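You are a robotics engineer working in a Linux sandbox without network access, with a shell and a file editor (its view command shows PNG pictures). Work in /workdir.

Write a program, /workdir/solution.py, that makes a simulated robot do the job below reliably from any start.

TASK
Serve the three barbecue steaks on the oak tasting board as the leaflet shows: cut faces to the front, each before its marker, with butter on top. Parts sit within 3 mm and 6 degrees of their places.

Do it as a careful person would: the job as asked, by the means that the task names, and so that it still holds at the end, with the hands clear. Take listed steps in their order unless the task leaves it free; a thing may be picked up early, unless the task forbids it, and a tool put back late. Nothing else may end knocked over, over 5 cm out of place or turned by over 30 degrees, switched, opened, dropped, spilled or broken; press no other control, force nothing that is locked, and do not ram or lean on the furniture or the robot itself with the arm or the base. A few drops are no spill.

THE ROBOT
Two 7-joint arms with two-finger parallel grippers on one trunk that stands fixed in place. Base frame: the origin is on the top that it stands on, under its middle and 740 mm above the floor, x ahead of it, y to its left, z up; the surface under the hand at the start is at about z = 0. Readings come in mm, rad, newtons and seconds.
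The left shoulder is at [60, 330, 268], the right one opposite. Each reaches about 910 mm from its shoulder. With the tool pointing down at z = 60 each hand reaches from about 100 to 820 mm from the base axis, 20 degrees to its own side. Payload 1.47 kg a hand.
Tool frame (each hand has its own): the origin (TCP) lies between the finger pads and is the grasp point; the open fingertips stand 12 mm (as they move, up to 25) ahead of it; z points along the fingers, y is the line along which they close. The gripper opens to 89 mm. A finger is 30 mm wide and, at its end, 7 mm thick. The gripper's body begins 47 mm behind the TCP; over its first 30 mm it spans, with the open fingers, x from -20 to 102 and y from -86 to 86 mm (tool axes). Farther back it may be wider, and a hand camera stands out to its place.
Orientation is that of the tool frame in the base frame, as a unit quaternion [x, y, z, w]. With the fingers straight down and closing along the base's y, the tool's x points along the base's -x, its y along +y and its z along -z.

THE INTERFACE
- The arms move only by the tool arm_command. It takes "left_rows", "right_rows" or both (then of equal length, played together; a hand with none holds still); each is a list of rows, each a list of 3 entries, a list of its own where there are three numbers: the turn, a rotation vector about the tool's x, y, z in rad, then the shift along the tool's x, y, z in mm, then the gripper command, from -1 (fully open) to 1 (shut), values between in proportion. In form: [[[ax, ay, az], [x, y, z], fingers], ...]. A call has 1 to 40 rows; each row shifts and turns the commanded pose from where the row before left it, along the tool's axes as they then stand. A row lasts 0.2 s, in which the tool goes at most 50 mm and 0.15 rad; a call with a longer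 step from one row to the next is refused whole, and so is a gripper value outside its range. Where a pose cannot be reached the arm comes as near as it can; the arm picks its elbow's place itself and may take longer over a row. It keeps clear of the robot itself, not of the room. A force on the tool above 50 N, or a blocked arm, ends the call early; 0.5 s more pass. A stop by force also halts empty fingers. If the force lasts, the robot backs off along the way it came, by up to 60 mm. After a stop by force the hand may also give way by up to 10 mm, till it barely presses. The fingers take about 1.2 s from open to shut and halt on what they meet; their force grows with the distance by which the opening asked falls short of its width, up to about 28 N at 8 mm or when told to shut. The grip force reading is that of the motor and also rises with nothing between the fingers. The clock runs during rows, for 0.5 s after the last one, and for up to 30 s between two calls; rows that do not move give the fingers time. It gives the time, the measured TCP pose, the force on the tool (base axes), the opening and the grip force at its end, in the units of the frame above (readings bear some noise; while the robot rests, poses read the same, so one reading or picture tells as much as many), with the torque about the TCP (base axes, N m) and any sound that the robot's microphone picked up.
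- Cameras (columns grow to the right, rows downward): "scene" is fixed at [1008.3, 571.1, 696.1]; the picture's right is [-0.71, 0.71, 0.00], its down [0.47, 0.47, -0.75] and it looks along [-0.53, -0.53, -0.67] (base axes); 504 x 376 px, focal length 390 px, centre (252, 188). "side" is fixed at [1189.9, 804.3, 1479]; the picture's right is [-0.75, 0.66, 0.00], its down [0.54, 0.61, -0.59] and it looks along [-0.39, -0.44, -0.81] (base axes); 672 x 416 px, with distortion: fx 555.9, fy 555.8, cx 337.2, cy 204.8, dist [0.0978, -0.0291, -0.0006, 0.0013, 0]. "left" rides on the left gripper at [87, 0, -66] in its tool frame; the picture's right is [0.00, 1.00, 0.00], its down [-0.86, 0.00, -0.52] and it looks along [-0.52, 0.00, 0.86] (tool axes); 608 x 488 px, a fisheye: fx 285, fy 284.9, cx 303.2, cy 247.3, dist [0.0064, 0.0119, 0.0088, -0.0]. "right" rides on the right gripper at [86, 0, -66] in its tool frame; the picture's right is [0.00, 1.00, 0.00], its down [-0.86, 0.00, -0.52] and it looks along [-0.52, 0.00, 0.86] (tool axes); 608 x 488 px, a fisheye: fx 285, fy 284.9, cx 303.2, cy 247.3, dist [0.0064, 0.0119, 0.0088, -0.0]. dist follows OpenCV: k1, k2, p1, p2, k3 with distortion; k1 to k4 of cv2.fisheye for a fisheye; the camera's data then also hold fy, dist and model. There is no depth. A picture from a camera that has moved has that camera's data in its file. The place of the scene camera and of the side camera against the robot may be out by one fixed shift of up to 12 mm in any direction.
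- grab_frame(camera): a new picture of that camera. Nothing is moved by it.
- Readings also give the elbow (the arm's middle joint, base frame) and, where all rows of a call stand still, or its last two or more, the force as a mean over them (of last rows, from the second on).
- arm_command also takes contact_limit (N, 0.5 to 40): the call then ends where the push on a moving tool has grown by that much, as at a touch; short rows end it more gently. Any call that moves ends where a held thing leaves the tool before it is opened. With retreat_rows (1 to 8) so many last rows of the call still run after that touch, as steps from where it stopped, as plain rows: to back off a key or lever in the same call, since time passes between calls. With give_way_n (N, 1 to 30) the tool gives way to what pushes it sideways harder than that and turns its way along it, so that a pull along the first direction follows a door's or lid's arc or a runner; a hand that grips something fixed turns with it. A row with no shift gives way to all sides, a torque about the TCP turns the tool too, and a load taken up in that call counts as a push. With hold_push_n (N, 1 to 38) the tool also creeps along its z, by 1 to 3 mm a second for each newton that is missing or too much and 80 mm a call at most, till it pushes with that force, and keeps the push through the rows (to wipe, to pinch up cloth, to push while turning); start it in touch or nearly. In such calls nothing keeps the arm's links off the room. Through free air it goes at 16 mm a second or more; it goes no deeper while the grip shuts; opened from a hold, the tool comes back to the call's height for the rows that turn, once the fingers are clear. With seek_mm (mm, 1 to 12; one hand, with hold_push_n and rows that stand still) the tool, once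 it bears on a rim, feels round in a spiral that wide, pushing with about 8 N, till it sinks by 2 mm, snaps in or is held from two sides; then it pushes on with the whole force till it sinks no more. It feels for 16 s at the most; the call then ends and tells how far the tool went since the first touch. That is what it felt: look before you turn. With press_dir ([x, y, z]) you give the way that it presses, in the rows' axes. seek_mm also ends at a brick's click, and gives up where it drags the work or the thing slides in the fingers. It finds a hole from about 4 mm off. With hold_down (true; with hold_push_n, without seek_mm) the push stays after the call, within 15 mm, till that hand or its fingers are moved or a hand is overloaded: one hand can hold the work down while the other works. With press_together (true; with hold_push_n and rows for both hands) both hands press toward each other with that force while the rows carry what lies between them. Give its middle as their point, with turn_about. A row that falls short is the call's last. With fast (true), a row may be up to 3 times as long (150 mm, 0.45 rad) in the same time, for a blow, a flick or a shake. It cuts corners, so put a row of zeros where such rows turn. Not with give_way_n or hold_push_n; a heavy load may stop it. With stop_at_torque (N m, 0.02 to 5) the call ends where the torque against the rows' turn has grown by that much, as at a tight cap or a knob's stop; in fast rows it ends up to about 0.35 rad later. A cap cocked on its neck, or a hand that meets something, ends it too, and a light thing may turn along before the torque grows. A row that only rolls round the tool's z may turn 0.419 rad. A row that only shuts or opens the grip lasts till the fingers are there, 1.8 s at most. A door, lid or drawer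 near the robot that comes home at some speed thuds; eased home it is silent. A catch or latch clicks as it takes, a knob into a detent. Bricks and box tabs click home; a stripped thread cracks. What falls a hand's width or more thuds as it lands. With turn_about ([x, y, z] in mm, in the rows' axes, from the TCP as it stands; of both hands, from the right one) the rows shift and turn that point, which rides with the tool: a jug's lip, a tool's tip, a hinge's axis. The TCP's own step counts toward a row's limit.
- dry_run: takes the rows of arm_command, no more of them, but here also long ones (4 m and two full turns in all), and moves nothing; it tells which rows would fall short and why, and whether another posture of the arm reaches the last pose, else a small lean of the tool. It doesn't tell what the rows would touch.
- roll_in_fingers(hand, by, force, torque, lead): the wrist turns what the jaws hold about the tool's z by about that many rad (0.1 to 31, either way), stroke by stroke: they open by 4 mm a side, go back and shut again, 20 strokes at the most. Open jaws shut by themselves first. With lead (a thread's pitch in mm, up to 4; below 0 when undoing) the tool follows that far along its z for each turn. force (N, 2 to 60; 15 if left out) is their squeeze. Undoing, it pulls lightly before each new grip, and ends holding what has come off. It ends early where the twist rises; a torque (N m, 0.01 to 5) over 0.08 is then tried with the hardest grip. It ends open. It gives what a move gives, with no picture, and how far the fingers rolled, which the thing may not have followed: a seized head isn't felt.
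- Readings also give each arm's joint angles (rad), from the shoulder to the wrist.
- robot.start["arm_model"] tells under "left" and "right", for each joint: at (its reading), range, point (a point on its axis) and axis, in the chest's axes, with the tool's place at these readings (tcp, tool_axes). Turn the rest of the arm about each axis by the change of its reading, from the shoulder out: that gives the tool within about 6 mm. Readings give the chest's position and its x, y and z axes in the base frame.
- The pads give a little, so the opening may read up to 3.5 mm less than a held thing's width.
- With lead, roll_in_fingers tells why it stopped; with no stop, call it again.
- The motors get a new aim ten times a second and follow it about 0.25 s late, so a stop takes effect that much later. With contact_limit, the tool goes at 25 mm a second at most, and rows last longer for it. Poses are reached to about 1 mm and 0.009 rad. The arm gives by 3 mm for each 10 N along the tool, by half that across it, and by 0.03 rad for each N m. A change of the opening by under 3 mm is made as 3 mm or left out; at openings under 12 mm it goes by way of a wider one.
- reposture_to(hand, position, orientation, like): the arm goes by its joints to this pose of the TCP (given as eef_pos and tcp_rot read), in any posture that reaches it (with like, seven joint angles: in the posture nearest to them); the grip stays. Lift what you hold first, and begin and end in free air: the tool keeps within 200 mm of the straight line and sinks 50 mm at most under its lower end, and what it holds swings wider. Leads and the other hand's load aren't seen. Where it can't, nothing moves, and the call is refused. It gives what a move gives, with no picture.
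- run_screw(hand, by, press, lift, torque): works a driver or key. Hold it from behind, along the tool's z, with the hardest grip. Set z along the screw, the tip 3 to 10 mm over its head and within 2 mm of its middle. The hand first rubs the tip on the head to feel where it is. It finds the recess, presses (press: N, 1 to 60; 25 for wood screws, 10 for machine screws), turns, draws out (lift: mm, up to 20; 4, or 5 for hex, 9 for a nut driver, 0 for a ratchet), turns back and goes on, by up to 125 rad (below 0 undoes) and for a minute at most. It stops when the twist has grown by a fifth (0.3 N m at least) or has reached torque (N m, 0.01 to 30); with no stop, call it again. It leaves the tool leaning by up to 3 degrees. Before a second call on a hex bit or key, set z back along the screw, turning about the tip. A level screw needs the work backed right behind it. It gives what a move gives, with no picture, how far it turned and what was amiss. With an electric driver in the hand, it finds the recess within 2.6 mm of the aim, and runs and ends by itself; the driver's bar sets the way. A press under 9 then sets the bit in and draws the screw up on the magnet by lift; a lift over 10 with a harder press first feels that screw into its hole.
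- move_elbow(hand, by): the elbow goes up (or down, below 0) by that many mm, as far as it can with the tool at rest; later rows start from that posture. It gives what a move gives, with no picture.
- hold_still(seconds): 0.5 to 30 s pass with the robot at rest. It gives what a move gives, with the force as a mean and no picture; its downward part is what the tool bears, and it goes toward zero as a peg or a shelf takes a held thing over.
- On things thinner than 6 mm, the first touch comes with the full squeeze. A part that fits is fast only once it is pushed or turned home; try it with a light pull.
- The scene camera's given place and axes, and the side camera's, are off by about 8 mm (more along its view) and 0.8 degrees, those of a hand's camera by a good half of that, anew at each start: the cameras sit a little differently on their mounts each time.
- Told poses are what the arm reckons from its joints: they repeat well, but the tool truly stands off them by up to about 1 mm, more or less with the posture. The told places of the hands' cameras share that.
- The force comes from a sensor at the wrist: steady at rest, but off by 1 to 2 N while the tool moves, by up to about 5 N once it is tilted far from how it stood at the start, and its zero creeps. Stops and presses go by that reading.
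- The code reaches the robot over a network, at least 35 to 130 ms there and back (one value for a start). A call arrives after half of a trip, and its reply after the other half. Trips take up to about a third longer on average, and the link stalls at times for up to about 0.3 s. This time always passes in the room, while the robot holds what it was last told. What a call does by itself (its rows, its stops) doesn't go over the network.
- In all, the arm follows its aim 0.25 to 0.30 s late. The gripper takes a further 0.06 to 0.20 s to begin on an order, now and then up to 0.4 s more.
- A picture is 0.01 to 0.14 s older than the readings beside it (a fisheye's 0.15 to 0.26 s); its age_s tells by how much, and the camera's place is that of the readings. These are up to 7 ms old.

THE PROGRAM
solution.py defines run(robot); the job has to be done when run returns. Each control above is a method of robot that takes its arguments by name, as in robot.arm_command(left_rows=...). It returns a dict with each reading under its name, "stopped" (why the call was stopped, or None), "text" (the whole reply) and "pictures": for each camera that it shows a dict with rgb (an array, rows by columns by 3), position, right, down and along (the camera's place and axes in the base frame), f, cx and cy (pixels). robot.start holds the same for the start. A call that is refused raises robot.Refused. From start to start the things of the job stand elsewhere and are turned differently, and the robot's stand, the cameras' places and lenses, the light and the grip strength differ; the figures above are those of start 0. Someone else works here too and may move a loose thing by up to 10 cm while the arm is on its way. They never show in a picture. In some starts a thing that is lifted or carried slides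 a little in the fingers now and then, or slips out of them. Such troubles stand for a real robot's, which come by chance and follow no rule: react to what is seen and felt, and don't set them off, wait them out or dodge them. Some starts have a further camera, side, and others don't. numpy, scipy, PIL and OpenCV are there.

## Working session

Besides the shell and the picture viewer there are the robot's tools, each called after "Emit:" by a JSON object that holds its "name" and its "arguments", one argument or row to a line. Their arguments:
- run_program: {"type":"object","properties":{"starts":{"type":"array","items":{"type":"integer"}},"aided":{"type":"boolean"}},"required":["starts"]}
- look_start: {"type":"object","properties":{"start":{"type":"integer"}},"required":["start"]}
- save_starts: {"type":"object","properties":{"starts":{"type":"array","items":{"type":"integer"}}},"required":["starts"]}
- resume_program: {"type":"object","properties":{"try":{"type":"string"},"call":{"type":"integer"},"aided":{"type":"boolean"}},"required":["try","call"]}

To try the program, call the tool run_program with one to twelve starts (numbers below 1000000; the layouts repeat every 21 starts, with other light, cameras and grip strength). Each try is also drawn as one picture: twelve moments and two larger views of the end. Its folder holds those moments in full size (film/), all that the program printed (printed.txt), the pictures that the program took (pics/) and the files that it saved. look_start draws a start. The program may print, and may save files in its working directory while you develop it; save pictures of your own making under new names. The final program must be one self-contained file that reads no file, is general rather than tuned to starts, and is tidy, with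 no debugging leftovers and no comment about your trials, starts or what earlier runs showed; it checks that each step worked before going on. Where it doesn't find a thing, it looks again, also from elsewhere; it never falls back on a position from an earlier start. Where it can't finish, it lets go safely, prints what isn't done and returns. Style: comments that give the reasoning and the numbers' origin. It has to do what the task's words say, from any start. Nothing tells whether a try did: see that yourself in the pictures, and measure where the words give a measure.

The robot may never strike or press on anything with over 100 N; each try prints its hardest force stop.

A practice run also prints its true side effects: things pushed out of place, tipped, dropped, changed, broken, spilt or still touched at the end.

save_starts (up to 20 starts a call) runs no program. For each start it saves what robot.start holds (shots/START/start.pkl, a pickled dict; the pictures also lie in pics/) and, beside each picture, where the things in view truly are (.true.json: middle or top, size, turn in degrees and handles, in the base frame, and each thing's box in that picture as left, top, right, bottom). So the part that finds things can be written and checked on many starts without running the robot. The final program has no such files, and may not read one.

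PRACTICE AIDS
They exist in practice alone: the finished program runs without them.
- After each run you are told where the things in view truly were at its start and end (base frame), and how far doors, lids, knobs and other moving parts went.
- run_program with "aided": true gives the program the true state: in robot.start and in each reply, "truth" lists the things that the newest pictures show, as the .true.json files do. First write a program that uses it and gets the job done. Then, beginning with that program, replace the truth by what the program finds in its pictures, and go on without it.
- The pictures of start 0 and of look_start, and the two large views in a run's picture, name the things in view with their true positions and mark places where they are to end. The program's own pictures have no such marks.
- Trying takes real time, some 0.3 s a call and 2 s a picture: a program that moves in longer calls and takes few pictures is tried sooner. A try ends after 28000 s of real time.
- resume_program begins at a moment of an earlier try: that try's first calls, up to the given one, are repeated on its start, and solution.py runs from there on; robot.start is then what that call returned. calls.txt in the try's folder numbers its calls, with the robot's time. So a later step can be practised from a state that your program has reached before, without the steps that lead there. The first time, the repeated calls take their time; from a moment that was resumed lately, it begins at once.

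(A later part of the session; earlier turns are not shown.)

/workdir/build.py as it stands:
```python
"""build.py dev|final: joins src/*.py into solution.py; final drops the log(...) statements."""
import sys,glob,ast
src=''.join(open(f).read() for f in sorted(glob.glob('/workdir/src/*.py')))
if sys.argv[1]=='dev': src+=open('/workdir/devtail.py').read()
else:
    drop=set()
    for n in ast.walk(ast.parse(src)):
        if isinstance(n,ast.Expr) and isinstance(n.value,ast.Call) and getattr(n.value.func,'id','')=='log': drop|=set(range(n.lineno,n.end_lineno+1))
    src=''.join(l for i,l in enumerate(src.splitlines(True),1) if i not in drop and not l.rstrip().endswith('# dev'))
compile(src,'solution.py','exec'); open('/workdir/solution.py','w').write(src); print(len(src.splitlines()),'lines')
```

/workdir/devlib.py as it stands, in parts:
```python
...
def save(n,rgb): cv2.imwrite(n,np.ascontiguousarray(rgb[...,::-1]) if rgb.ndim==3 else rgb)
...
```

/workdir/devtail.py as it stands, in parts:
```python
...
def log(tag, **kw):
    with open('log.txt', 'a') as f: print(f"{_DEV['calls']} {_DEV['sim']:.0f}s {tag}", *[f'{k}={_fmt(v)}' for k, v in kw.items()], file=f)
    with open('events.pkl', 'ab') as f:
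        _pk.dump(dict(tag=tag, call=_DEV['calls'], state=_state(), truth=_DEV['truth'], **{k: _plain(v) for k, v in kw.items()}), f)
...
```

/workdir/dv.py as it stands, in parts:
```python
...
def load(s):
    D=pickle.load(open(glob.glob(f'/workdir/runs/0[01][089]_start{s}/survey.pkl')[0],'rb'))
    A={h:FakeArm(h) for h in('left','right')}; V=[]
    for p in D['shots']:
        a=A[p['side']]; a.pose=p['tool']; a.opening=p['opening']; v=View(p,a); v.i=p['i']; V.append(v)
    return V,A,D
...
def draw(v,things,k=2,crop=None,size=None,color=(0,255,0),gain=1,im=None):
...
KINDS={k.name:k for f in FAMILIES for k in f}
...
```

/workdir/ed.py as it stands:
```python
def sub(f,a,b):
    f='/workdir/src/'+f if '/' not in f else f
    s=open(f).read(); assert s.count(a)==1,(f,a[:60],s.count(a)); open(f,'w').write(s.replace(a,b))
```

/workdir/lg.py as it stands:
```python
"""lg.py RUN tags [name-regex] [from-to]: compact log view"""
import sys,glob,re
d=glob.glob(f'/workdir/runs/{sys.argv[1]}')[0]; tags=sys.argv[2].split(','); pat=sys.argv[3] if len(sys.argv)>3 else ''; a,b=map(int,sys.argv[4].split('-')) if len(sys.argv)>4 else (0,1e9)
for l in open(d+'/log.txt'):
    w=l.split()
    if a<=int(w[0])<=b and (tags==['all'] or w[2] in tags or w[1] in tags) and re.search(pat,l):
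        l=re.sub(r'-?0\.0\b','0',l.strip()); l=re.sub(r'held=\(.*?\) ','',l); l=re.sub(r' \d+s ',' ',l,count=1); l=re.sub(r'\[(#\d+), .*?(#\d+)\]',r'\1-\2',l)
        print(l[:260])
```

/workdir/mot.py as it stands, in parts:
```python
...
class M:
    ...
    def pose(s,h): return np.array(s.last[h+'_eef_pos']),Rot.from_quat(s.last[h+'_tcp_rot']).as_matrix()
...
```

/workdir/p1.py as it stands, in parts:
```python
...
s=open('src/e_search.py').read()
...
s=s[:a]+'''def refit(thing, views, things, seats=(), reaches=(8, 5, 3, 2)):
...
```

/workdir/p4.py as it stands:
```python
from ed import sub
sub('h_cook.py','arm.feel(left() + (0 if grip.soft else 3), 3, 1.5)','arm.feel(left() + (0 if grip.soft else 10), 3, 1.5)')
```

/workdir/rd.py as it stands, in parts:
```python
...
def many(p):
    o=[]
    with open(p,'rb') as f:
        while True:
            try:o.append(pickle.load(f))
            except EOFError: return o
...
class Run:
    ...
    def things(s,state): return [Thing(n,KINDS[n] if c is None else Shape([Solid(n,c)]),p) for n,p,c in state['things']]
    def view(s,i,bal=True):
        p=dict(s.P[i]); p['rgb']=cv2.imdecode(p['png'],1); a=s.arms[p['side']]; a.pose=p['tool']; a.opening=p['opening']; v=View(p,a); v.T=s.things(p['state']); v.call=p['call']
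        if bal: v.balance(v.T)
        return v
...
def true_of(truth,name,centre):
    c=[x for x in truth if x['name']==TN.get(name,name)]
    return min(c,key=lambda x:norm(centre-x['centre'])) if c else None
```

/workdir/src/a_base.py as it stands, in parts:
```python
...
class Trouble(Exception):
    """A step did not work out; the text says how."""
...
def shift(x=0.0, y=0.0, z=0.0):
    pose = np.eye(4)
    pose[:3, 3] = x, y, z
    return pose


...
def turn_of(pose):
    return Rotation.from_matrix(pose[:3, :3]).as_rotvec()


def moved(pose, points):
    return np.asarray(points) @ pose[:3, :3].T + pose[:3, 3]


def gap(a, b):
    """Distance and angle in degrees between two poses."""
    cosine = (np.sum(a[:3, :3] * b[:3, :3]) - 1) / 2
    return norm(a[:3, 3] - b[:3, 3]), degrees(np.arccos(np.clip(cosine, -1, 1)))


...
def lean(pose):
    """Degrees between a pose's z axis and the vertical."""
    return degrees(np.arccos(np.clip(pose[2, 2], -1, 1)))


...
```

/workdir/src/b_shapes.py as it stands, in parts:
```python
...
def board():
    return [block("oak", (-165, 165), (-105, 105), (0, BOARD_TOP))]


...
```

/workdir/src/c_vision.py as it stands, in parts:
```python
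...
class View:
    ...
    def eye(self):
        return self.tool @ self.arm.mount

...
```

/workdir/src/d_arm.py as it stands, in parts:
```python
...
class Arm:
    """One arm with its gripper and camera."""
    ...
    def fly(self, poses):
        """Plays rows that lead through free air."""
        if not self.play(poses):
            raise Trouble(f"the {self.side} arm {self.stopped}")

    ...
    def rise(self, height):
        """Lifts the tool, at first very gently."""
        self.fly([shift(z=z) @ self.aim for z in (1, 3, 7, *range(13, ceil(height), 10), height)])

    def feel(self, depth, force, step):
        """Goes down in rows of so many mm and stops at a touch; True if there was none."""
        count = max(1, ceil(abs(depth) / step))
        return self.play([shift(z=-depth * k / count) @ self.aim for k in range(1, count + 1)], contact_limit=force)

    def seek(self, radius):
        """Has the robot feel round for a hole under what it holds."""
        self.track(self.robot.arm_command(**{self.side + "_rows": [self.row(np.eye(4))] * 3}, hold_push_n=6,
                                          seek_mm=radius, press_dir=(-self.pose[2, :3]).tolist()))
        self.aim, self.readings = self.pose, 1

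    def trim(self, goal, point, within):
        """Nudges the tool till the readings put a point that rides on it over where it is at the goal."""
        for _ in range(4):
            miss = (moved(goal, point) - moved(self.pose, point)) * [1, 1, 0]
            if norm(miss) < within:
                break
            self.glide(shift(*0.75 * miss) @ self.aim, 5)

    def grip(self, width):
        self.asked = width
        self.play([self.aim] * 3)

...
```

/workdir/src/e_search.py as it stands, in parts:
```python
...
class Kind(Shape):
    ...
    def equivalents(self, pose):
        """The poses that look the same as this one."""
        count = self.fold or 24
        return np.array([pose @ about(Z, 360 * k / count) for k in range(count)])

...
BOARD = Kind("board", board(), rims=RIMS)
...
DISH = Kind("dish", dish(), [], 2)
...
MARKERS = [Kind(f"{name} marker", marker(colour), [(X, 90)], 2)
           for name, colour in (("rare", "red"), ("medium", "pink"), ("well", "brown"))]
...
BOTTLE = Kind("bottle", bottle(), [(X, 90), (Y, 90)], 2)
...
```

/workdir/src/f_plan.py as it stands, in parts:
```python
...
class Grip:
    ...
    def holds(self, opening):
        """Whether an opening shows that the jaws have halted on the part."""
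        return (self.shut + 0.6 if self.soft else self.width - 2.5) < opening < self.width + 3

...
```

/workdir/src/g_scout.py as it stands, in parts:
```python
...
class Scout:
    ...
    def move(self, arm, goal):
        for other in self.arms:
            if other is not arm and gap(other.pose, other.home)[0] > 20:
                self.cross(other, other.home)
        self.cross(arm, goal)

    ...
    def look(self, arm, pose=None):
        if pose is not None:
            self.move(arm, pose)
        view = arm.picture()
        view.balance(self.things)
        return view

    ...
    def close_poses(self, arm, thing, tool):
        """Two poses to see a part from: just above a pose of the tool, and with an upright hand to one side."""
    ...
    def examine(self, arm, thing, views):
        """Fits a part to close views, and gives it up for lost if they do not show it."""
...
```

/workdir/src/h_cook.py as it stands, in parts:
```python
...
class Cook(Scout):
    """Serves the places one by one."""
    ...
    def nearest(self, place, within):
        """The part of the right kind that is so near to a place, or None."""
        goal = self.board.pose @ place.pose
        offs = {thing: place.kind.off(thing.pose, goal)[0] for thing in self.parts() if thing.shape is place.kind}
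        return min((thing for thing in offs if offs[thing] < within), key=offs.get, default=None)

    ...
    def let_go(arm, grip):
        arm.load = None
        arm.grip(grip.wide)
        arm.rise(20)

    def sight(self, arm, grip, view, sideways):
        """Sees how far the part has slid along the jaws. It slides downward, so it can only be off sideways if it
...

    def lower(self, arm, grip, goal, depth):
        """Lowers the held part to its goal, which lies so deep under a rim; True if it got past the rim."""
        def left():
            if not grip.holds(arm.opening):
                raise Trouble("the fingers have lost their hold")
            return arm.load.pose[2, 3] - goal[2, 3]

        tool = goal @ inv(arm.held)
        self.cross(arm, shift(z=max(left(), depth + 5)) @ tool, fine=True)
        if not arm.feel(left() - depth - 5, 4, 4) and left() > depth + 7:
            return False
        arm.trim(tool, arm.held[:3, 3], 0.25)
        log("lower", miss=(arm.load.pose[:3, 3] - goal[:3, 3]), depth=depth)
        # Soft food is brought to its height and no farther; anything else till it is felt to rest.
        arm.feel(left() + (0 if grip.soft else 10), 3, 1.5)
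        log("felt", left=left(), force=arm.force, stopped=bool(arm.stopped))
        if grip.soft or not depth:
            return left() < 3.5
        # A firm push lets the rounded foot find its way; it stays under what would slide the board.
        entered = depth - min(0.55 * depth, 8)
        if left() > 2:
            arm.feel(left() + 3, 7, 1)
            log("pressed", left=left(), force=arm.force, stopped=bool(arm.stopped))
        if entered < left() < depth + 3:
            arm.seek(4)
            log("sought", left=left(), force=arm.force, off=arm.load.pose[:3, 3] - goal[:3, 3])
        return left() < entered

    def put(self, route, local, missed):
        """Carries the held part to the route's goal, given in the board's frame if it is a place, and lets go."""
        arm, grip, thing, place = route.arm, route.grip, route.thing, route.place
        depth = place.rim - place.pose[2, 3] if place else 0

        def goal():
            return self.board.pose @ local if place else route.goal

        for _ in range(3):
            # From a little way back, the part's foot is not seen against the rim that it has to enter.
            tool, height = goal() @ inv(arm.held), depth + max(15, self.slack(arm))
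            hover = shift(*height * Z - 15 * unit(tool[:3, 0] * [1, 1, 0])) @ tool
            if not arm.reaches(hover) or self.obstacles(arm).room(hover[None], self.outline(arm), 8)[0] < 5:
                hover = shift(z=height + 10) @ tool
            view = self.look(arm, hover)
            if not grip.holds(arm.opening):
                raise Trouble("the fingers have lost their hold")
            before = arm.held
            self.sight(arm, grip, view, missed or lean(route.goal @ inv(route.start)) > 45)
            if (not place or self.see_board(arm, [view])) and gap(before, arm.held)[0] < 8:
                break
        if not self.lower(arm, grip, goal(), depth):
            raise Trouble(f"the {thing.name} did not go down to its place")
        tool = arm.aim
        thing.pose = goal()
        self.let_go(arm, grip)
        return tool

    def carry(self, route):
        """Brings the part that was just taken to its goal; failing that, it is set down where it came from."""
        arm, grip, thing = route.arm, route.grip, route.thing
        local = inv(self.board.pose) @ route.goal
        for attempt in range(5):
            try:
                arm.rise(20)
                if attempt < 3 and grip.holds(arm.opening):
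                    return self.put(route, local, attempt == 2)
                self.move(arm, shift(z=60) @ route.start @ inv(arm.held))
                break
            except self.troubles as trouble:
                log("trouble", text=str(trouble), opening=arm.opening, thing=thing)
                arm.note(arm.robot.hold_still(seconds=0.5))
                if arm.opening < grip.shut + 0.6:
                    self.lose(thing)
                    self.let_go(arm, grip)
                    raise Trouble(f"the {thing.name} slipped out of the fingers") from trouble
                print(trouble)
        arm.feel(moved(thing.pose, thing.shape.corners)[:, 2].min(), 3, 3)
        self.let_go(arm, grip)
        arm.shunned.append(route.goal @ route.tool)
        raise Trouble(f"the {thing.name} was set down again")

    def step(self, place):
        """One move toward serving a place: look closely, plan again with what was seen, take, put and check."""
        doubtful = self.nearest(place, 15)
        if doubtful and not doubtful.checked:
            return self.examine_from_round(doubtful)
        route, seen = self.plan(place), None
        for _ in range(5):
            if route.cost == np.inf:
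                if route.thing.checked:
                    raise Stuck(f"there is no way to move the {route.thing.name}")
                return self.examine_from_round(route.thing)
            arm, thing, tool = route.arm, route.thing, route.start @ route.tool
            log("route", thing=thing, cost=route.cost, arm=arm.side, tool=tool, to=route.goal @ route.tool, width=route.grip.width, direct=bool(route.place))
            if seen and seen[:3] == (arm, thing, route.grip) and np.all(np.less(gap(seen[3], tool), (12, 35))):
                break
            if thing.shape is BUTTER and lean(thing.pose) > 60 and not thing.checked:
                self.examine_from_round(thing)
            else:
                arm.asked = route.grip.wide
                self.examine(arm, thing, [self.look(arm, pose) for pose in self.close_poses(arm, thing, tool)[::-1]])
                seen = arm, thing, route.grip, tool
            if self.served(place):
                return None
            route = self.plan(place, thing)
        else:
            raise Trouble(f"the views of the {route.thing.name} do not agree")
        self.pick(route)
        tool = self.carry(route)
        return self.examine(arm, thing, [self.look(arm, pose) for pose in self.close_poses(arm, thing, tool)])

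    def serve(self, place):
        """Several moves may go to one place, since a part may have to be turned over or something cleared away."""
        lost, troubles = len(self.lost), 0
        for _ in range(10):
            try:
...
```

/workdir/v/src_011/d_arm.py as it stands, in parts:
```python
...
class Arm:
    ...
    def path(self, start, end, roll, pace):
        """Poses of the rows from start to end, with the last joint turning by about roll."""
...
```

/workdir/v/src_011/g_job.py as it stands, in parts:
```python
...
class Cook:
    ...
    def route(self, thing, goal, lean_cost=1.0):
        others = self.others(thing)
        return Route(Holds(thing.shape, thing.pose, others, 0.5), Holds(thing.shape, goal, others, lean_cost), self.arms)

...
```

```bash
cd /workdir && cat > t38.py <<'EOF'
"""insertions: true offset of the held part at 'lower' (board frame), felt values, final lean"""
from rd import *
for d in sorted(sum([glob.glob(f'runs/{a}*') for a in sys.argv[2:]],[])):
    E=many(d+'/events.pkl'); C=many(d+'/calls.pkl'); out=[]
    for i,e in enumerate(E):
        if e['tag']=='route': rt=e
        if e['tag']=='lower' and sys.argv[1] in rt['thing'][0] and rt['direct']:
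            n=rt['thing'][0]; B=[p for m,p,c in e['state']['things'] if m=='board'][0]; h=rt['arm']; s=''; f0=np.array(C[e['call']-1][2][h+'_wrist_force'])
            for x in E[i+1:i+7]:
                if x['tag'] in('felt','pressed','sought'): s+=f"{x['tag'][0]}{x['left']:.0f}"; f=(x['force']-f0)@B[:3,:3]
                if x['tag']=='sought': s+=f"{(x['off']@B[:3,:3])[:2].round(1)}"
                if x['tag']=='examine':
                    t=true_of(x['truth'],n,x['thing'][1][:3,3]); s+=f" F{f[0]:.1f},{f[1]:.1f} l{degrees(x['at'][1,2]):.0f}/{t['tilt'] if t else ''}"; break
            out.append(h[0]+' '+s)
    print(d[9:],' | '.join(out))
EOF
python t38.py marker 016 017 | tr -s ' '; python t38.py dish 016 017 | tr -s ' ' | sed 's/ l-\?[0-9]*\/[0-9]*//g'; f() { python lg.py $1 $2 "$3" $4 | cut -c1-200 | sed 's/names=.*//; s/odds=\[[^]]*\] //; s/ at=([^)]*)//; s/; the commanded.*one//'; }; f 017_start12 examine,route,trouble '' 100-150;  f 017_start12 sight,felt,grip '' 750-795
```

```text
start15 r f1 F0.4,-0.0 l2/2 | r f1 F-0.1,0.2 l-0/0 | r f1 F0.0,0.4 l-0/0
start4 r f0 F-0.2,0.3 l4/4 | r f1 F0.1,-0.2 l1/1 | r f0 F-0.1,-0.1 l-0/0
start7 r f1 F0.4,-0.0 l-0/0 | r f14p13s0[-0.8 0.3] F-0.4,-0.8 l-4/3 | r f0 F0.2,0.3 l2/2
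start8 r f13p13s-0[-0.7 0.3] F-0.4,0.6 l-2/2 | r f2 F0.3,-0.0 l4/4 | r f0 F0.3,-0.0 l-2/2
start12 r f0 F0.4,-0.3 l-0/0 | r f1 F0.1,0.3 l5/5 | r f0 F-0.2,0.1 l-0/0
start17 r f1 F-0.2,0.1 l-0/0 | r f1 F-0.2,-0.2 l-0/0 | r f1 F0.1,-0.2 l0/0
start2 r f1 F0.0,0.3 l-2/2 | r f12p11s-2[-3.8 0.2] F-3.3,0.9 l5/5 | r f1 F0.0,0.2 l-0/0
start20 r f-0 F0.1,0.2 l5/4 | r f-0 F-0.1,-0.2 l-3/4 | r f-1 F-0.4,0.1 l2/2
start5 r f12p12s-1[-0.9 1.2] F1.0,0.9 l4/4 | r f16p2 F1.3,-0.1 l-0/0 | r f-1 F-0.2,0.1 l-2/2
start6 r f1 F0.2,-0.1 l-0/0 | r f1 F0.1,-0.0 l4/4 | r f0 F0.1,-0.2 l-2/1
start15 r f0 F-0.1,0.2 | r f0 F0.3,-0.7 | r f1 F-0.6,-0.2 | r f0 F0.2,-0.2
start4 r f-0 F0.3,-0.0 | r f0 F0.2,0.6 | r f6p1 F-0.2,0.1 | r f-1 F-0.1,0.0
start7 r f1 F-0.2,0.1 | r f1 F-0.1,-0.1 | r f6p1 F0.4,-0.6 | r f1 F0.5,-0.1
start8 r f6p6s0[-0.1 1.5] F0.8,-0.2 | r f1 F-0.0,0.0 | r f1 F0.3,-0.4 | r f0 F-0.0,-0.4
start12 r f1 F0.1,-0.7 | r f0 F0.0,-0.5 | r f1 F0.6,0.2 | r f-1 F-0.4,0.3
start17 r f0 F0.2,0.1 | r f6p6s0[-0.1 0.4] F-0.3,0.2 | r f0 F-0.1,-0.3 | r f-0 F0.2,-0.6
start2 r f6p6s-0[-2.8 8.8] F-5.8,-1.8 | r f6p5s0[-0.6 0.9] F-0.2,-0.3 | r f6p6s-0[-7.2 -2.8] F3.7,-1.1 | r f1 F-0.3,0.1
start20 r f0 F-0.1,-0.0 | r f0 F0.1,-0.0 | r f0 F-0.1,-0.2 | r f2 F-1.7,-0.1
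start5 r f6p1 F0.2,0.1 | r f6p6s0[-0.6 0.6] F0.3,0.2 | r f7p1 F0.1,-1.3 | r f1 F-0.1,0.5
start6 r f6p6s-0[-2.2 -0.7] F-3.2,-1.3 | r f0 F0.3,0.0 | r f0 F0.3,-0.3 | r f0 F0.2,-0.2
103 examine thing=dish@([524.1 -126.7 15.5][0.3 0.7 87.6]) marks=[1.04] change=[0.73, 0.72] views=#19-#20 
103 route thing=dish@([512.1 -239.9 8.9][0 0 90]) cost=0.54 arm=right tool=([512.1 -239.9 39.2][-180 0 0]) to=([526.8 -46.8 45.5][180 -3.7 0]) width=58 direct=True
109 examine thing=dish@([512.0 -239.6 9.0][0 0 90]) marks=[1.08, 1.08] change=[0.25, 0.04] views=#21-#22 
109 route thing=dish@([512.0 -239.6 9.0][0 0 90]) cost=-0.96 arm=right tool=([512.0 -239.6 39.2][-180 -0.1 0]) to=([526.8 -46.8 45.5][180 -3.7 0]) width=58 direct=True
112 trouble text=the fingers met something on their way to the dish
112 route thing=dish@([492.1 -446.2 7.4][7.2 11.7 -123.8]) cost=0.84 arm=right tool=([491.7 -452.1 37.0][-161.5 49.8 3.8]) to=([526.8 -46.8 45.5][180 -3.7 0]) width=58 direct=True
120 examine thing=dish@([491.8 -446.8 8.1][8.9 -4.3 55.8]) marks=[1.05, 1.06] change=[0.84, 2.05] views=#23-#24 
120 route thing=dish@([491.8 -446.8 8.1][8.9 -4.3 55.8]) cost=-0.71 arm=right tool=([492.0 -451.8 37.9][-163.5 50.1 4.7]) to=([526.8 -46.8 45.5][180 -3.7 0]) width=58 direct=True
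144 examine thing=dish@([526.6 -47.5 15.5][0.3 1.7 88.0]) marks=[0.89] change=[0.59, 1.61] views=#26-#27 
144 route thing=dish@([512.0 -239.6 9.0][0 0 90]) cost=1.55 arm=right tool=([512.0 -239.6 39.2][-180 -0.1 0]) to=([529.7 33.1 45.5][-180 3.5 0]) width=58 direct=True
150 examine thing=dish@([512.7 -240.4 8.9][0 0 90.1]) marks=[-0.45] change=[1.01, 0.02] views=#28-#29 
150 trouble text=the dish is not where it was
756 grip thing=bottle@([363.6 298.3 15.7][55.3 -87.6 -87.6]) miss=[0.9 -0.3 0.5] opening=55.90 squeeze=18.50 force=[-0.2 -0.2 1.3]
760 sight thing=bottle@([582.0 489.0 47.7][-87.7 -23.6 23.7]) marks=[0.19, 0.19] slid=[0 0 -1.3] sideways=False views=[#132]
767 felt left=5.78 force=[-0.3 0.4 -0.1] stopped=True
772 sight thing=bottle@([582.3 488.3 48.0][-87.7 -23.6 23.7]) marks=[0.19, 0.19] slid=[0 0 0] sideways=False views=[#133]
779 felt left=6.17 force=[-0.1 0.7 -0.9] stopped=True
784 sight thing=bottle@([581.6 487.3 48.4][-87.7 -23.9 23.1]) marks=[0.18, 0.27] slid=[-12.7 0 10.2] sideways=True views=[#134]
787 sight thing=bottle@([582.1 487.9 38.1][-87.6 -23.7 23.6]) marks=[0.39, 0.39] slid=[0 0 0.1] sideways=True views=[#135]
794 felt left=-4.42 force=[-0.2 0.1 -0.8] stopped=True
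```

```bash
cd /workdir && cat > t39.py <<'EOF'
"""belief errors at insertion, tool frame: part and board"""
from rd import *
import collections
S=collections.defaultdict(list); K=[]
for d in sorted(sum([glob.glob(f'runs/{a}*') for a in sys.argv[1:]],[])):
    E=many(d+'/events.pkl'); C=many(d+'/calls.pkl')
    for i,e in enumerate(E):
        if e['tag']=='route': rt=e
        if e['tag']=='sight': si=e; sb=E[i+1]
        if e['tag']=='lower' and rt['direct']:
            n=rt['thing'][0]; k=KINDS[n]; R=rt['to'][:3,:3]
            if R[2,2]>-.95: continue
            B=[p for m,p,c in e['state']['things'] if m=='board'][0]; tb=[x for x in si['truth'] if 'board' in x['name']]
            c=moved(si['thing'][1],k.middle); t=true_of(si['truth'],n,c)
            if t is None or not tb: continue
            ep=(t['centre']-c)@R; eb=(tb[0]['centre']-moved(B,BOARD.middle))@R; S[n.split()[-1]].append(np.r_[ep[:2],eb[:2],(ep-eb)[:2],E[i+1]['left']>4])
        if e['tag']=='sought': K.append((rt['thing'][0].split()[-1],*(e['off']@rt['to'][:3,:3])[:2].round(1).tolist()))
for n,v in S.items(): v=np.array(v); print(n,len(v),v.mean(0),v.std(0)[:6],'missed:',v[v[:,6]>0,4:6].round(1).tolist())
print(K)
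EOF
python t39.py 016 017 | tr -s ' '
```

```text
dish 30 [ 0.04 0.03 0. -0.09 0.04 0.12 0.37] [0.84 0.32 0.86 0.47 0.7 0.48] missed: [[0.1, 1.2], [-0.5, 0.4], [0.7, -0.1], [0.5, 0.1], [0.8, -0.0], [0.5, 0.1], [-0.0, 0.1], [1.1, -0.5], [0.8, -0.6], [-0.9, -0.3], [0.2, 0.5]]
steak 32 [0.14 0.18 0.03 0.01 0.11 0.17 0. ] [0.75 0.48 0.68 0.7 0.56 0.44] missed: []
butter 28 [ 0.6 0.03 0.24 -0.15 0.36 0.18 0. ] [0.5 0.61 0.63 0.85 0.62 0.57] missed: []
marker 30 [-0.03 0.18 0.1 -0.01 -0.13 0.19 0.17] [0.66 0.6 0.62 0.79 0.71 0.66] missed: [[-0.0, 0.4], [0.9, 0.2], [0.9, -0.2], [0.2, 1.9], [-1.3, 0.6]]
dip 31 [-0.1 -0.03 0.19 0.06 -0.29 -0.09 0.03] [0.69 0.42 0.83 0.86 0.6 0.75] missed: [[-1.7, 2.3]]
[('dip', -0.4, 0.6), ('bottle', -1.5, 0.0), ('marker', -0.8, -0.3), ('dish', -1.5, 0.1), ('marker', -0.7, -0.3), ('dish', -0.4, 0.1), ('dish', -8.8, 2.7), ('dish', -0.9, 0.6), ('dish', 2.8, 7.2), ('marker', -3.8, -0.2), ('dish', -0.6, 0.6), ('marker', -0.9, -1.2), ('dish', 0.7, 2.2)]
```

```bash
cd /workdir && cat > t40.py <<'EOF'
from rd import *
O=[]
for d in sorted(sum([glob.glob(f'runs/{a}*') for a in sys.argv[1:]],[])):
    E=many(d+'/events.pkl')
    for i,e in enumerate(E):
        if e['tag']=='route': rt=e
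        if e['tag']=='lower' and rt['direct'] and rt['thing'][0]=='dish':
            T=e['state']['things']; B=[p for m,p,c in T if m=='board'][0]; p=min([inv(B)@p for m,p,c in T if m=='dish'],key=lambda p:abs(p[2,3]-27)+abs(p[1,3]-12))
            a=np.degrees(turn_of(min(DISH.equivalents(p),key=lambda q:gap(q,np.eye(4))[1]))); O.append((E[i+1]['left']>4,*a,*e['miss'][:2]))
O=np.array(O); print('hit',abs(O[O[:,0]==0]).mean(0),'\nmiss',abs(O[O[:,0]==1]).mean(0)); print(O[O[:,0]==1][:,3].round(1),O[O[:,0]==0][:,3].round(1))
EOF
python t40.py 016 017
```

```text
hit [0.   0.15 0.11 0.13 0.28 0.25] 
miss [1.   0.15 0.08 0.13 0.26 0.42]
[-0.2 -0.1 -0.  -0.1  0.4  0.1  0.1 -0.2  0.  -0.2  0.1] [-0.2 -0.2  0.2  0.1 -0.   0.   0.2  0.1  0.4 -0.3 -0.  -0.1  0.1 -0.1  0.1  0.3 -0.   0.1 -0. ]
```

```bash
cd /workdir && cat > p5.py <<'EOF'
from ed import sub
sub('h_cook.py','''    def lower(self, arm, grip, goal, depth):
        """Lowers the held part to its goal, which lies so deep under a rim; True if it got past the rim."""''','''    def lower(self, arm, grip, goal, depth):
        """Lowers the held part to its goal, which lies so deep under a rim; gives the height that it is short of it."""''')
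sub('h_cook.py','''        if not arm.feel(left() - depth - 5, 4, 4) and left() > depth + 7:
            return False''','''        if not arm.feel(left() - depth - 5, 4, 4) and left() > depth + 7:
            return left()''')
sub('h_cook.py','''        if grip.soft or not depth:
            return left() < 3.5
        # A firm push lets the rounded foot find its way; it stays under what would slide the board.
        entered = depth - min(0.55 * depth, 8)
        if left() > 2:
            arm.feel(left() + 3, 7, 1)
            log("pressed", left=left(), force=arm.force, stopped=bool(arm.stopped))
        if entered < left() < depth + 3:
            arm.seek(4)
            log("sought", left=left(), force=arm.force, off=arm.load.pose[:3, 3] - goal[:3, 3])
        return left() < entered
''','''        if depth and not grip.soft:
            # A firm push lets the rounded foot find its way; it stays under what would slide the board.
            if left() > 2:
                arm.feel(left() + 3, 7, 1)
                log("pressed", left=left(), force=arm.force, stopped=bool(arm.stopped))
            if depth / 2 < left() < depth + 3:
                arm.seek(4)
                log("sought", left=left(), force=arm.force, off=arm.load.pose[:3, 3] - goal[:3, 3])
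        return left()
''')
sub('h_cook.py','''    def put(self, route, local, missed):''','''    def put(self, route, local, sideways):''')
sub('h_cook.py','self.sight(arm, grip, view, missed or lean(route.goal @ inv(route.start)) > 45)','self.sight(arm, grip, view, sideways)')
sub('h_cook.py','''        if not self.lower(arm, grip, goal(), depth):
''','''        # On a free spot, an early touch only shows a slide that the camera missed.
        if self.lower(arm, grip, goal(), depth) > (max(depth / 2, 3.5) if place else 15):
''')
sub('h_cook.py','''        local = inv(self.board.pose) @ route.goal
        for attempt in range(5):
            try:
                arm.rise(20)
                if attempt < 3 and grip.holds(arm.opening):
                    return self.put(route, local, attempt == 2)''','''        local, grasped = inv(self.board.pose) @ route.goal, arm.held
        turned_over = lean(route.goal @ inv(route.start)) > 45
        for attempt in range(5):
            try:
                arm.rise(20)
                if attempt < 3 and grip.holds(arm.opening):
                    arm.held = grasped  # a slide that was seen wrongly must not spoil the next attempt
                    return self.put(route, local, (turned_over, False, True)[attempt])''')
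sub('h_cook.py','''        tool = self.carry(route)
        return self.examine(arm, thing, [self.look(arm, pose) for pose in self.close_poses(arm, thing, tool)])
''','''        tool = self.carry(route)
        for retries in (3, 2, 1, 0):
            self.examine(arm, thing, [self.look(arm, pose) for pose in self.close_poses(arm, thing, tool)])
            if not (retries and thing.shape in MARKERS and self.nearest(place, 4) and lean(thing.pose) > 3):
                return None
            self.straighten(arm, route.grip, thing, tool)
''')
sub('h_cook.py','''    def step(self, place):''','''    def straighten(self, arm, grip, thing, tool):
        """A marker may tip against the side of its slot as it is let go; pinching it once more stands it up."""
        arm.asked, thing.checked = grip.wide + 4, False
        self.move(arm, shift(z=45) @ tool)
        arm.trim(tool, np.zeros(3), 0.5)
        if arm.feel(45, 4, 5):
            arm.trim(tool, np.zeros(3), 0.3)
            arm.grip(grip.shut)
            thing.pose = self.board.pose @ next(place.pose for place in self.places if place.kind is thing.shape)
        self.let_go(arm, grip)

    def step(self, place):''')
EOF
python p5.py; cat >> devtail.py <<'EOF'
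import os as _os, json as _js
if _os.path.exists('/workdir/drop.json'):
    _J = _js.load(open('/workdir/drop.json')); _todo = list(_J['drop']); _rng = np.random.default_rng(int(_tm.time() * 1000) % 99999)
    _lp = leaflet_places
    def _serve(s, place, _old=Cook.serve):
        if any(w in place.kind.name for w in _J['only']): _old(s, place)
    def _served(s, place, _old=Cook.served):
        return _old(s, place) if any(w in place.kind.name for w in _J['only']) else True
    if _J['only']: Cook.serve, Cook.served = _serve, _served
    def _travel(s, up, across, down, _old=Arm.travel):
        if s.load and s.load.name in _todo and len(across) > 4:
            _todo.remove(s.load.name); s.fly(up + across[:int(len(across) * _rng.uniform(*_J['at']))]); w = s.asked
            s.grip(min(89, s.opening + 14)); s.grip(w); log('inject', thing=s.load); raise Trouble('injected drop')
        _old(s, up, across, down)
    Arm.travel = _travel
EOF
echo '{"only":["marker","dip","bottle","mill","brush"],"drop":["rare marker","well marker","barbecue dip","horseradish dip","bottle","mill","brush"],"at":[0.4,0.85]}' > drop.json; python build.py dev
```

```text
1956 lines
```

```bash
cd /workdir && cat > p6.py <<'EOF'
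from ed import sub
sub('h_cook.py','def straighten(self, arm, grip, thing, tool):','def straighten(self, route, tool):')
sub('h_cook.py','''        arm.asked, thing.checked = grip.wide + 4, False
''','''        arm, grip, thing = route.arm, route.grip, route.thing
        arm.asked, thing.checked = grip.wide + 4, False
''')
sub('h_cook.py','next(place.pose for place in self.places if place.kind is thing.shape)','route.place.pose')
sub('h_cook.py','''thing.shape in MARKERS and self.nearest(place, 4) and lean(thing.pose) > 3):''','''route.place and thing.shape in MARKERS and self.nearest(place, 4) and lean(thing.pose) > 3):''')
sub('h_cook.py','self.straighten(arm, route.grip, thing, tool)','self.straighten(route, tool)')
EOF
python p6.py; python build.py dev
```

```text
1957 lines
```

Emit:
{"name": "run_program", "arguments": {
  "starts": [0,3],
  "aided": true
}}

```text
start 0: the program ran to its end; ended at 1957 s after 1203 calls; force stops 0; side effects: none; picture: runs/018_start0/film.png
truly, at the start (base frame, mm): oak tasting board middle [495.0, 10.0, 11.0], turned 88.0 degrees; cast iron dish middle [565.0, -464.0, 15.0], turned 27.0 degrees; rare steak middle [550.0, 320.0, 24.0], turned 90.0 degrees; herb butter round middle [661.0, 227.0, 16.0], turned 126.0 degrees; rare marker middle [415.0, -240.0, 43.0], turned 90.0 degrees; barbecue sauce dip middle [610.0, -346.0, 25.0], turned -172.0 degrees; cast iron dish middle [512.0, -320.0, 18.0], turned 90.0 degrees; medium steak middle [550.0, 400.0, 24.0], turned 90.0 degrees; herb butter round middle [483.0, 254.0, 16.0], turned 158.0 degrees; medium marker middle [415.0, -400.0, 43.0], turned 90.0 degrees; chili flakes dip middle [625.0, -240.0, 25.0], turned 90.0 degrees; cast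 iron dish middle [512.0, -240.0, 18.0], turned 90.0 degrees; well done steak middle [550.0, 240.0, 24.0], turned 90.0 degrees; herb butter round middle [690.0, 384.0, 11.0], turned -109.0 degrees; well done marker middle [415.0, -320.0, 43.0], turned 90.0 degrees; horseradish dip middle [658.0, -419.0, 25.0], turned 63.0 degrees
truly, at the end (base frame, mm): oak tasting board middle [488.0, 6.0, 11.0], turned 88.0 degrees; cast iron dish middle [565.0, -464.0, 15.0], turned 27.0 degrees; rare steak middle [551.0, 320.0, 24.0], turned 89.0 degrees; herb butter round middle [661.0, 227.0, 16.0], turned 126.0 degrees; rare marker middle [399.0, -93.0, 34.0], turned -92.0 degrees; barbecue sauce dip middle [558.0, -119.0, 30.0], turned 112.0 degrees; cast iron dish middle [512.0, -320.0, 18.0], turned 90.0 degrees; medium steak middle [550.0, 401.0, 24.0], turned 89.0 degrees; herb butter round middle [483.0, 254.0, 16.0], turned 158.0 degrees; medium marker middle [400.0, -33.0, 38.0], turned -92.0 degrees; chili flakes dip middle [560.0, -39.0, 30.0], turned 113.0 degrees; cast iron dish middle [512.0, -240.0, 18.0], turned 90.0 degrees; well done steak middle [550.0, 240.0, 24.0], turned 90.0 degrees; herb butter round middle [690.0, 384.0, 11.0], turned -109.0 degrees; well done marker middle [456.0, -540.0, 2.0], turned 30.0 degrees; horseradish dip middle [563.0, 41.0, 30.0], turned 78.0 degrees
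the rare marker slipped out of the fingers
the rare marker is not where it was
there is no way to move the rare marker
the well marker slipped out of the fingers
the well marker is not where it was
the well marker is not where it was
there is no way to move the well marker
the barbecue dip slipped out of the fingers
the horseradish dip slipped out of the fingers
injected drop
the bottle was set down again
the mill slipped out of the fingers
the brush slipped out of the fingers
there is no way to move the rare marker
there is no way to move the well marker
there is no way to move the rare marker
there is no way to move the well marker
there is no way to move the rare marker
there is no way to move the well marker
Not in place: rare marker, well marker
real 1213s cpu 177s sim 1957s calls 1203 pics 246

start 3: the program ran to its end; ended at 2748 s after 1696 calls; force stops 0; side effects: none; picture: runs/018_start3/film.png
truly, at the start (base frame, mm): oak tasting board middle [532.0, -5.0, 11.0], turned 97.0 degrees; cast iron dish middle [572.0, -407.0, 18.0], turned 76.0 degrees; rare steak middle [562.0, 321.0, 24.0], turned 92.0 degrees; herb butter round middle [673.0, 220.0, 16.0], turned 119.0 degrees; rare marker middle [415.0, -240.0, 43.0], turned 90.0 degrees; barbecue sauce dip middle [625.0, -320.0, 25.0], turned 90.0 degrees; cast iron dish middle [512.0, -320.0, 18.0], turned 90.0 degrees; medium steak middle [559.0, 400.0, 24.0], turned 92.0 degrees; herb butter round middle [677.0, 357.0, 16.0], turned 31.0 degrees; medium marker middle [415.0, -400.0, 43.0], turned 90.0 degrees; chili flakes dip middle [600.0, -248.0, 25.0], turned 105.0 degrees; cast iron dish middle [512.0, -240.0, 18.0], turned 90.0 degrees; well done steak middle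 [565.0, 241.0, 24.0], turned 92.0 degrees; herb butter round middle [354.0, 332.0, 7.0], turned -44.0 degrees; well done marker middle [415.0, -320.0, 43.0], turned 90.0 degrees; horseradish dip middle [675.0, -475.0, 16.0], turned 70.0 degrees
truly, at the end (base frame, mm): oak tasting board middle [532.0, -5.0, 11.0], turned 97.0 degrees; cast iron dish middle [572.0, -407.0, 18.0], turned 76.0 degrees; rare steak middle [562.0, 321.0, 24.0], turned 92.0 degrees; herb butter round middle [673.0, 220.0, 16.0], turned 119.0 degrees; rare marker middle [458.0, -105.0, 42.0], turned 97.0 degrees; barbecue sauce dip middle [620.0, -117.0, 30.0], turned -163.0 degrees; cast iron dish middle [512.0, -320.0, 18.0], turned 90.0 degrees; medium steak middle [559.0, 400.0, 24.0], turned 92.0 degrees; herb butter round middle [677.0, 357.0, 16.0], turned 31.0 degrees; medium marker middle [452.0, -57.0, 38.0], turned -83.0 degrees; chili flakes dip middle [611.0, -38.0, 30.0], turned 124.0 degrees; cast iron dish middle [512.0, -240.0, 18.0], turned 90.0 degrees; well done steak middle [565.0, 241.0, 24.0], turned 92.0 degrees; herb butter round middle [354.0, 332.0, 7.0], turned -44.0 degrees; well done marker middle [443.0, -74.0, 42.0], turned 96.0 degrees; horseradish dip middle [600.0, 42.0, 30.0], turned 126.0 degrees
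the rare marker slipped out of the fingers
the rare marker is not where it was
the fingers did not close on the rare marker
the views of the rare marker do not agree
there is no way to move the rare marker
the well marker slipped out of the fingers
no well marker was found
the barbecue dip is not where it was
the barbecue dip slipped out of the fingers
the horseradish dip slipped out of the fingers
the bottle slipped out of the fingers
there is no way to move the bottle
the mill slipped out of the fingers
the brush slipped out of the fingers
there is no way to move the rare marker
no well marker was found
there is no way to move the bottle
there is no way to move the rare marker
no well marker was found
there is no way to move the bottle
there is no way to move the rare marker
no well marker was found
there is no way to move the bottle
Not in place: rare marker, well marker, bottle
real 1673s cpu 275s sim 2748s calls 1696 pics 388
```

```bash
cd /workdir && cat > t41.py <<'EOF'
from rd import *
for rn in sys.argv[1:]:
    R=Run(rn); e=R.E[-1]; print(rn)
    for n,p,c in e['state']['things']:
        if 'marker' in n or n in('bottle',):
            t=[true_of(x['truth'],n,p[:3,3]) for x in R.E]; t=[x for x in t if x][-1:] or [None]; t=t[0]
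            print(' ',n,moved(p,KINDS[n].middle).round(),'z',p[:3,2].round(2),'y',p[:3,1].round(2),t and (t['centre'],t['tilt'],t['foot_top_z']))
EOF
python t41.py 018_start0 018_start3; f() { python lg.py $1 $2 "$3" $4 | cut -c1-190 | sed 's/names=.*//; s/ at=([^)]*)//; s/; the commanded.*one//'; };  f 018_start0 examine,find 'rare marker|well marker' 75-420 | head -12; python - <<'EOF'
import cv2,glob,numpy as np
ims=[cv2.imread(sorted(glob.glob(f'/workdir/runs/018_start{s}/film/*'))[-1]) for s in (0,3)]; print(ims[0].shape)
EOF
python - <<'EOF'
exec(open('/workdir/rd.py').read())
out=[]
for rn in('018_start0','018_start3'):
    R=Run(rn)
    for i in(-3,-1): out.append(cv2.resize(draw(R.view(len(R.P)+i,False),[t for t in R.things(R.E[-1]['state']) if t.shape in MARKERS+[BOTTLE]],2)[60:760,150:1066],(720,550),interpolation=cv2.INTER_AREA))
save('/workdir/v/c1.png',np.vstack([np.hstack(out[:2]),np.hstack(out[2:])]))
EOF
```

```text
018_start0
  bottle [420. 132.  73.] z [0. 0. 1.] y [-1.    0.03  0.  ] None
  medium marker [400. -34.  38.] z [-0.01  0.01  1.  ] y [-1.    0.03 -0.01] ([400.0, -33.0, 38.0], 0, [6.0, 70.0])
  rare marker [399. -87.  17.] z [0.06 0.09 0.99] y [ 1.   -0.02 -0.05] ([399.0, -93.0, 34.0], 90, [11.0, 57.0])
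  well marker [ 456. -541.    2.] z [-0.5   0.87  0.  ] y [-0. -0.  1.] ([456.0, -540.0, 2.0], 90, [0.0, 4.0])
018_start3
  medium marker [451. -57.  38.] z [0.   0.01 1.  ] y [-0.99 -0.11  0.  ] ([452.0, -57.0, 38.0], 1, [6.0, 71.0])
  rare marker [ 458. -114.   36.] z [-0.03  0.21  0.98] y [0.99 0.14 0.  ] ([458.0, -105.0, 42.0], 73, [11.0, 73.0])
  bottle [370. 228.  33.] z [-0.66  0.74 -0.13] y [-0.73 -0.67 -0.15] None
106 find found=[rare marker@([412.2 -199.5 2.3][-13.3 -17.1 -87.4])] lost=[] views=#18-#21
130 examine thing=rare marker@([409.3 -207.4 4.1][-22.5 -21.4 -87.0]) marks=[0.72, 0.63] odds=[0.68, 2.59] change=[3.70, 9.23] views=#26-#27 
159 examine thing=rare marker@([405.5 -109.4 6.3][0 0.4 88.0]) marks=[0.33] odds=[1.77, -0.82] change=[0.23, 0.35] views=#30-#31 
171 find found=[rare marker@([405.5 -94.3 -14.0][-9.5 -8.4 -92.3])] lost=[] views=#32-#35
198 examine thing=rare marker@([404.0 -85.6 -14.5][-6.4 -1.2 -91.1]) marks=[0.47] odds=[0.58, 1.20, 0.60] change=[5.26, 6.87] views=#40-#42 
237 examine thing=well marker@([414.2 -320.1 11.3][0.4 0.6 89.8]) marks=[1.05, 1.07] odds=[1.33, 2.09] change=[0.81, 0.73] views=#48-#49 
263 find found=[] lost=[well marker] views=#50-#53
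322 find found=[well marker@([402.2 -13.8 20.7][5.0 -2.8 -91.2])] lost=[] views=#54-#69
354 examine thing=well marker@([401.6 -10.2 22.2][7.5 1.5 -93.3]) marks=[0.30] odds=[-0.55, 0.36, 0.07] change=[2.03, 4.86] views=#74-#76 
366 find found=[] lost=[well marker] views=#77-#80
(400, 640, 3)
```

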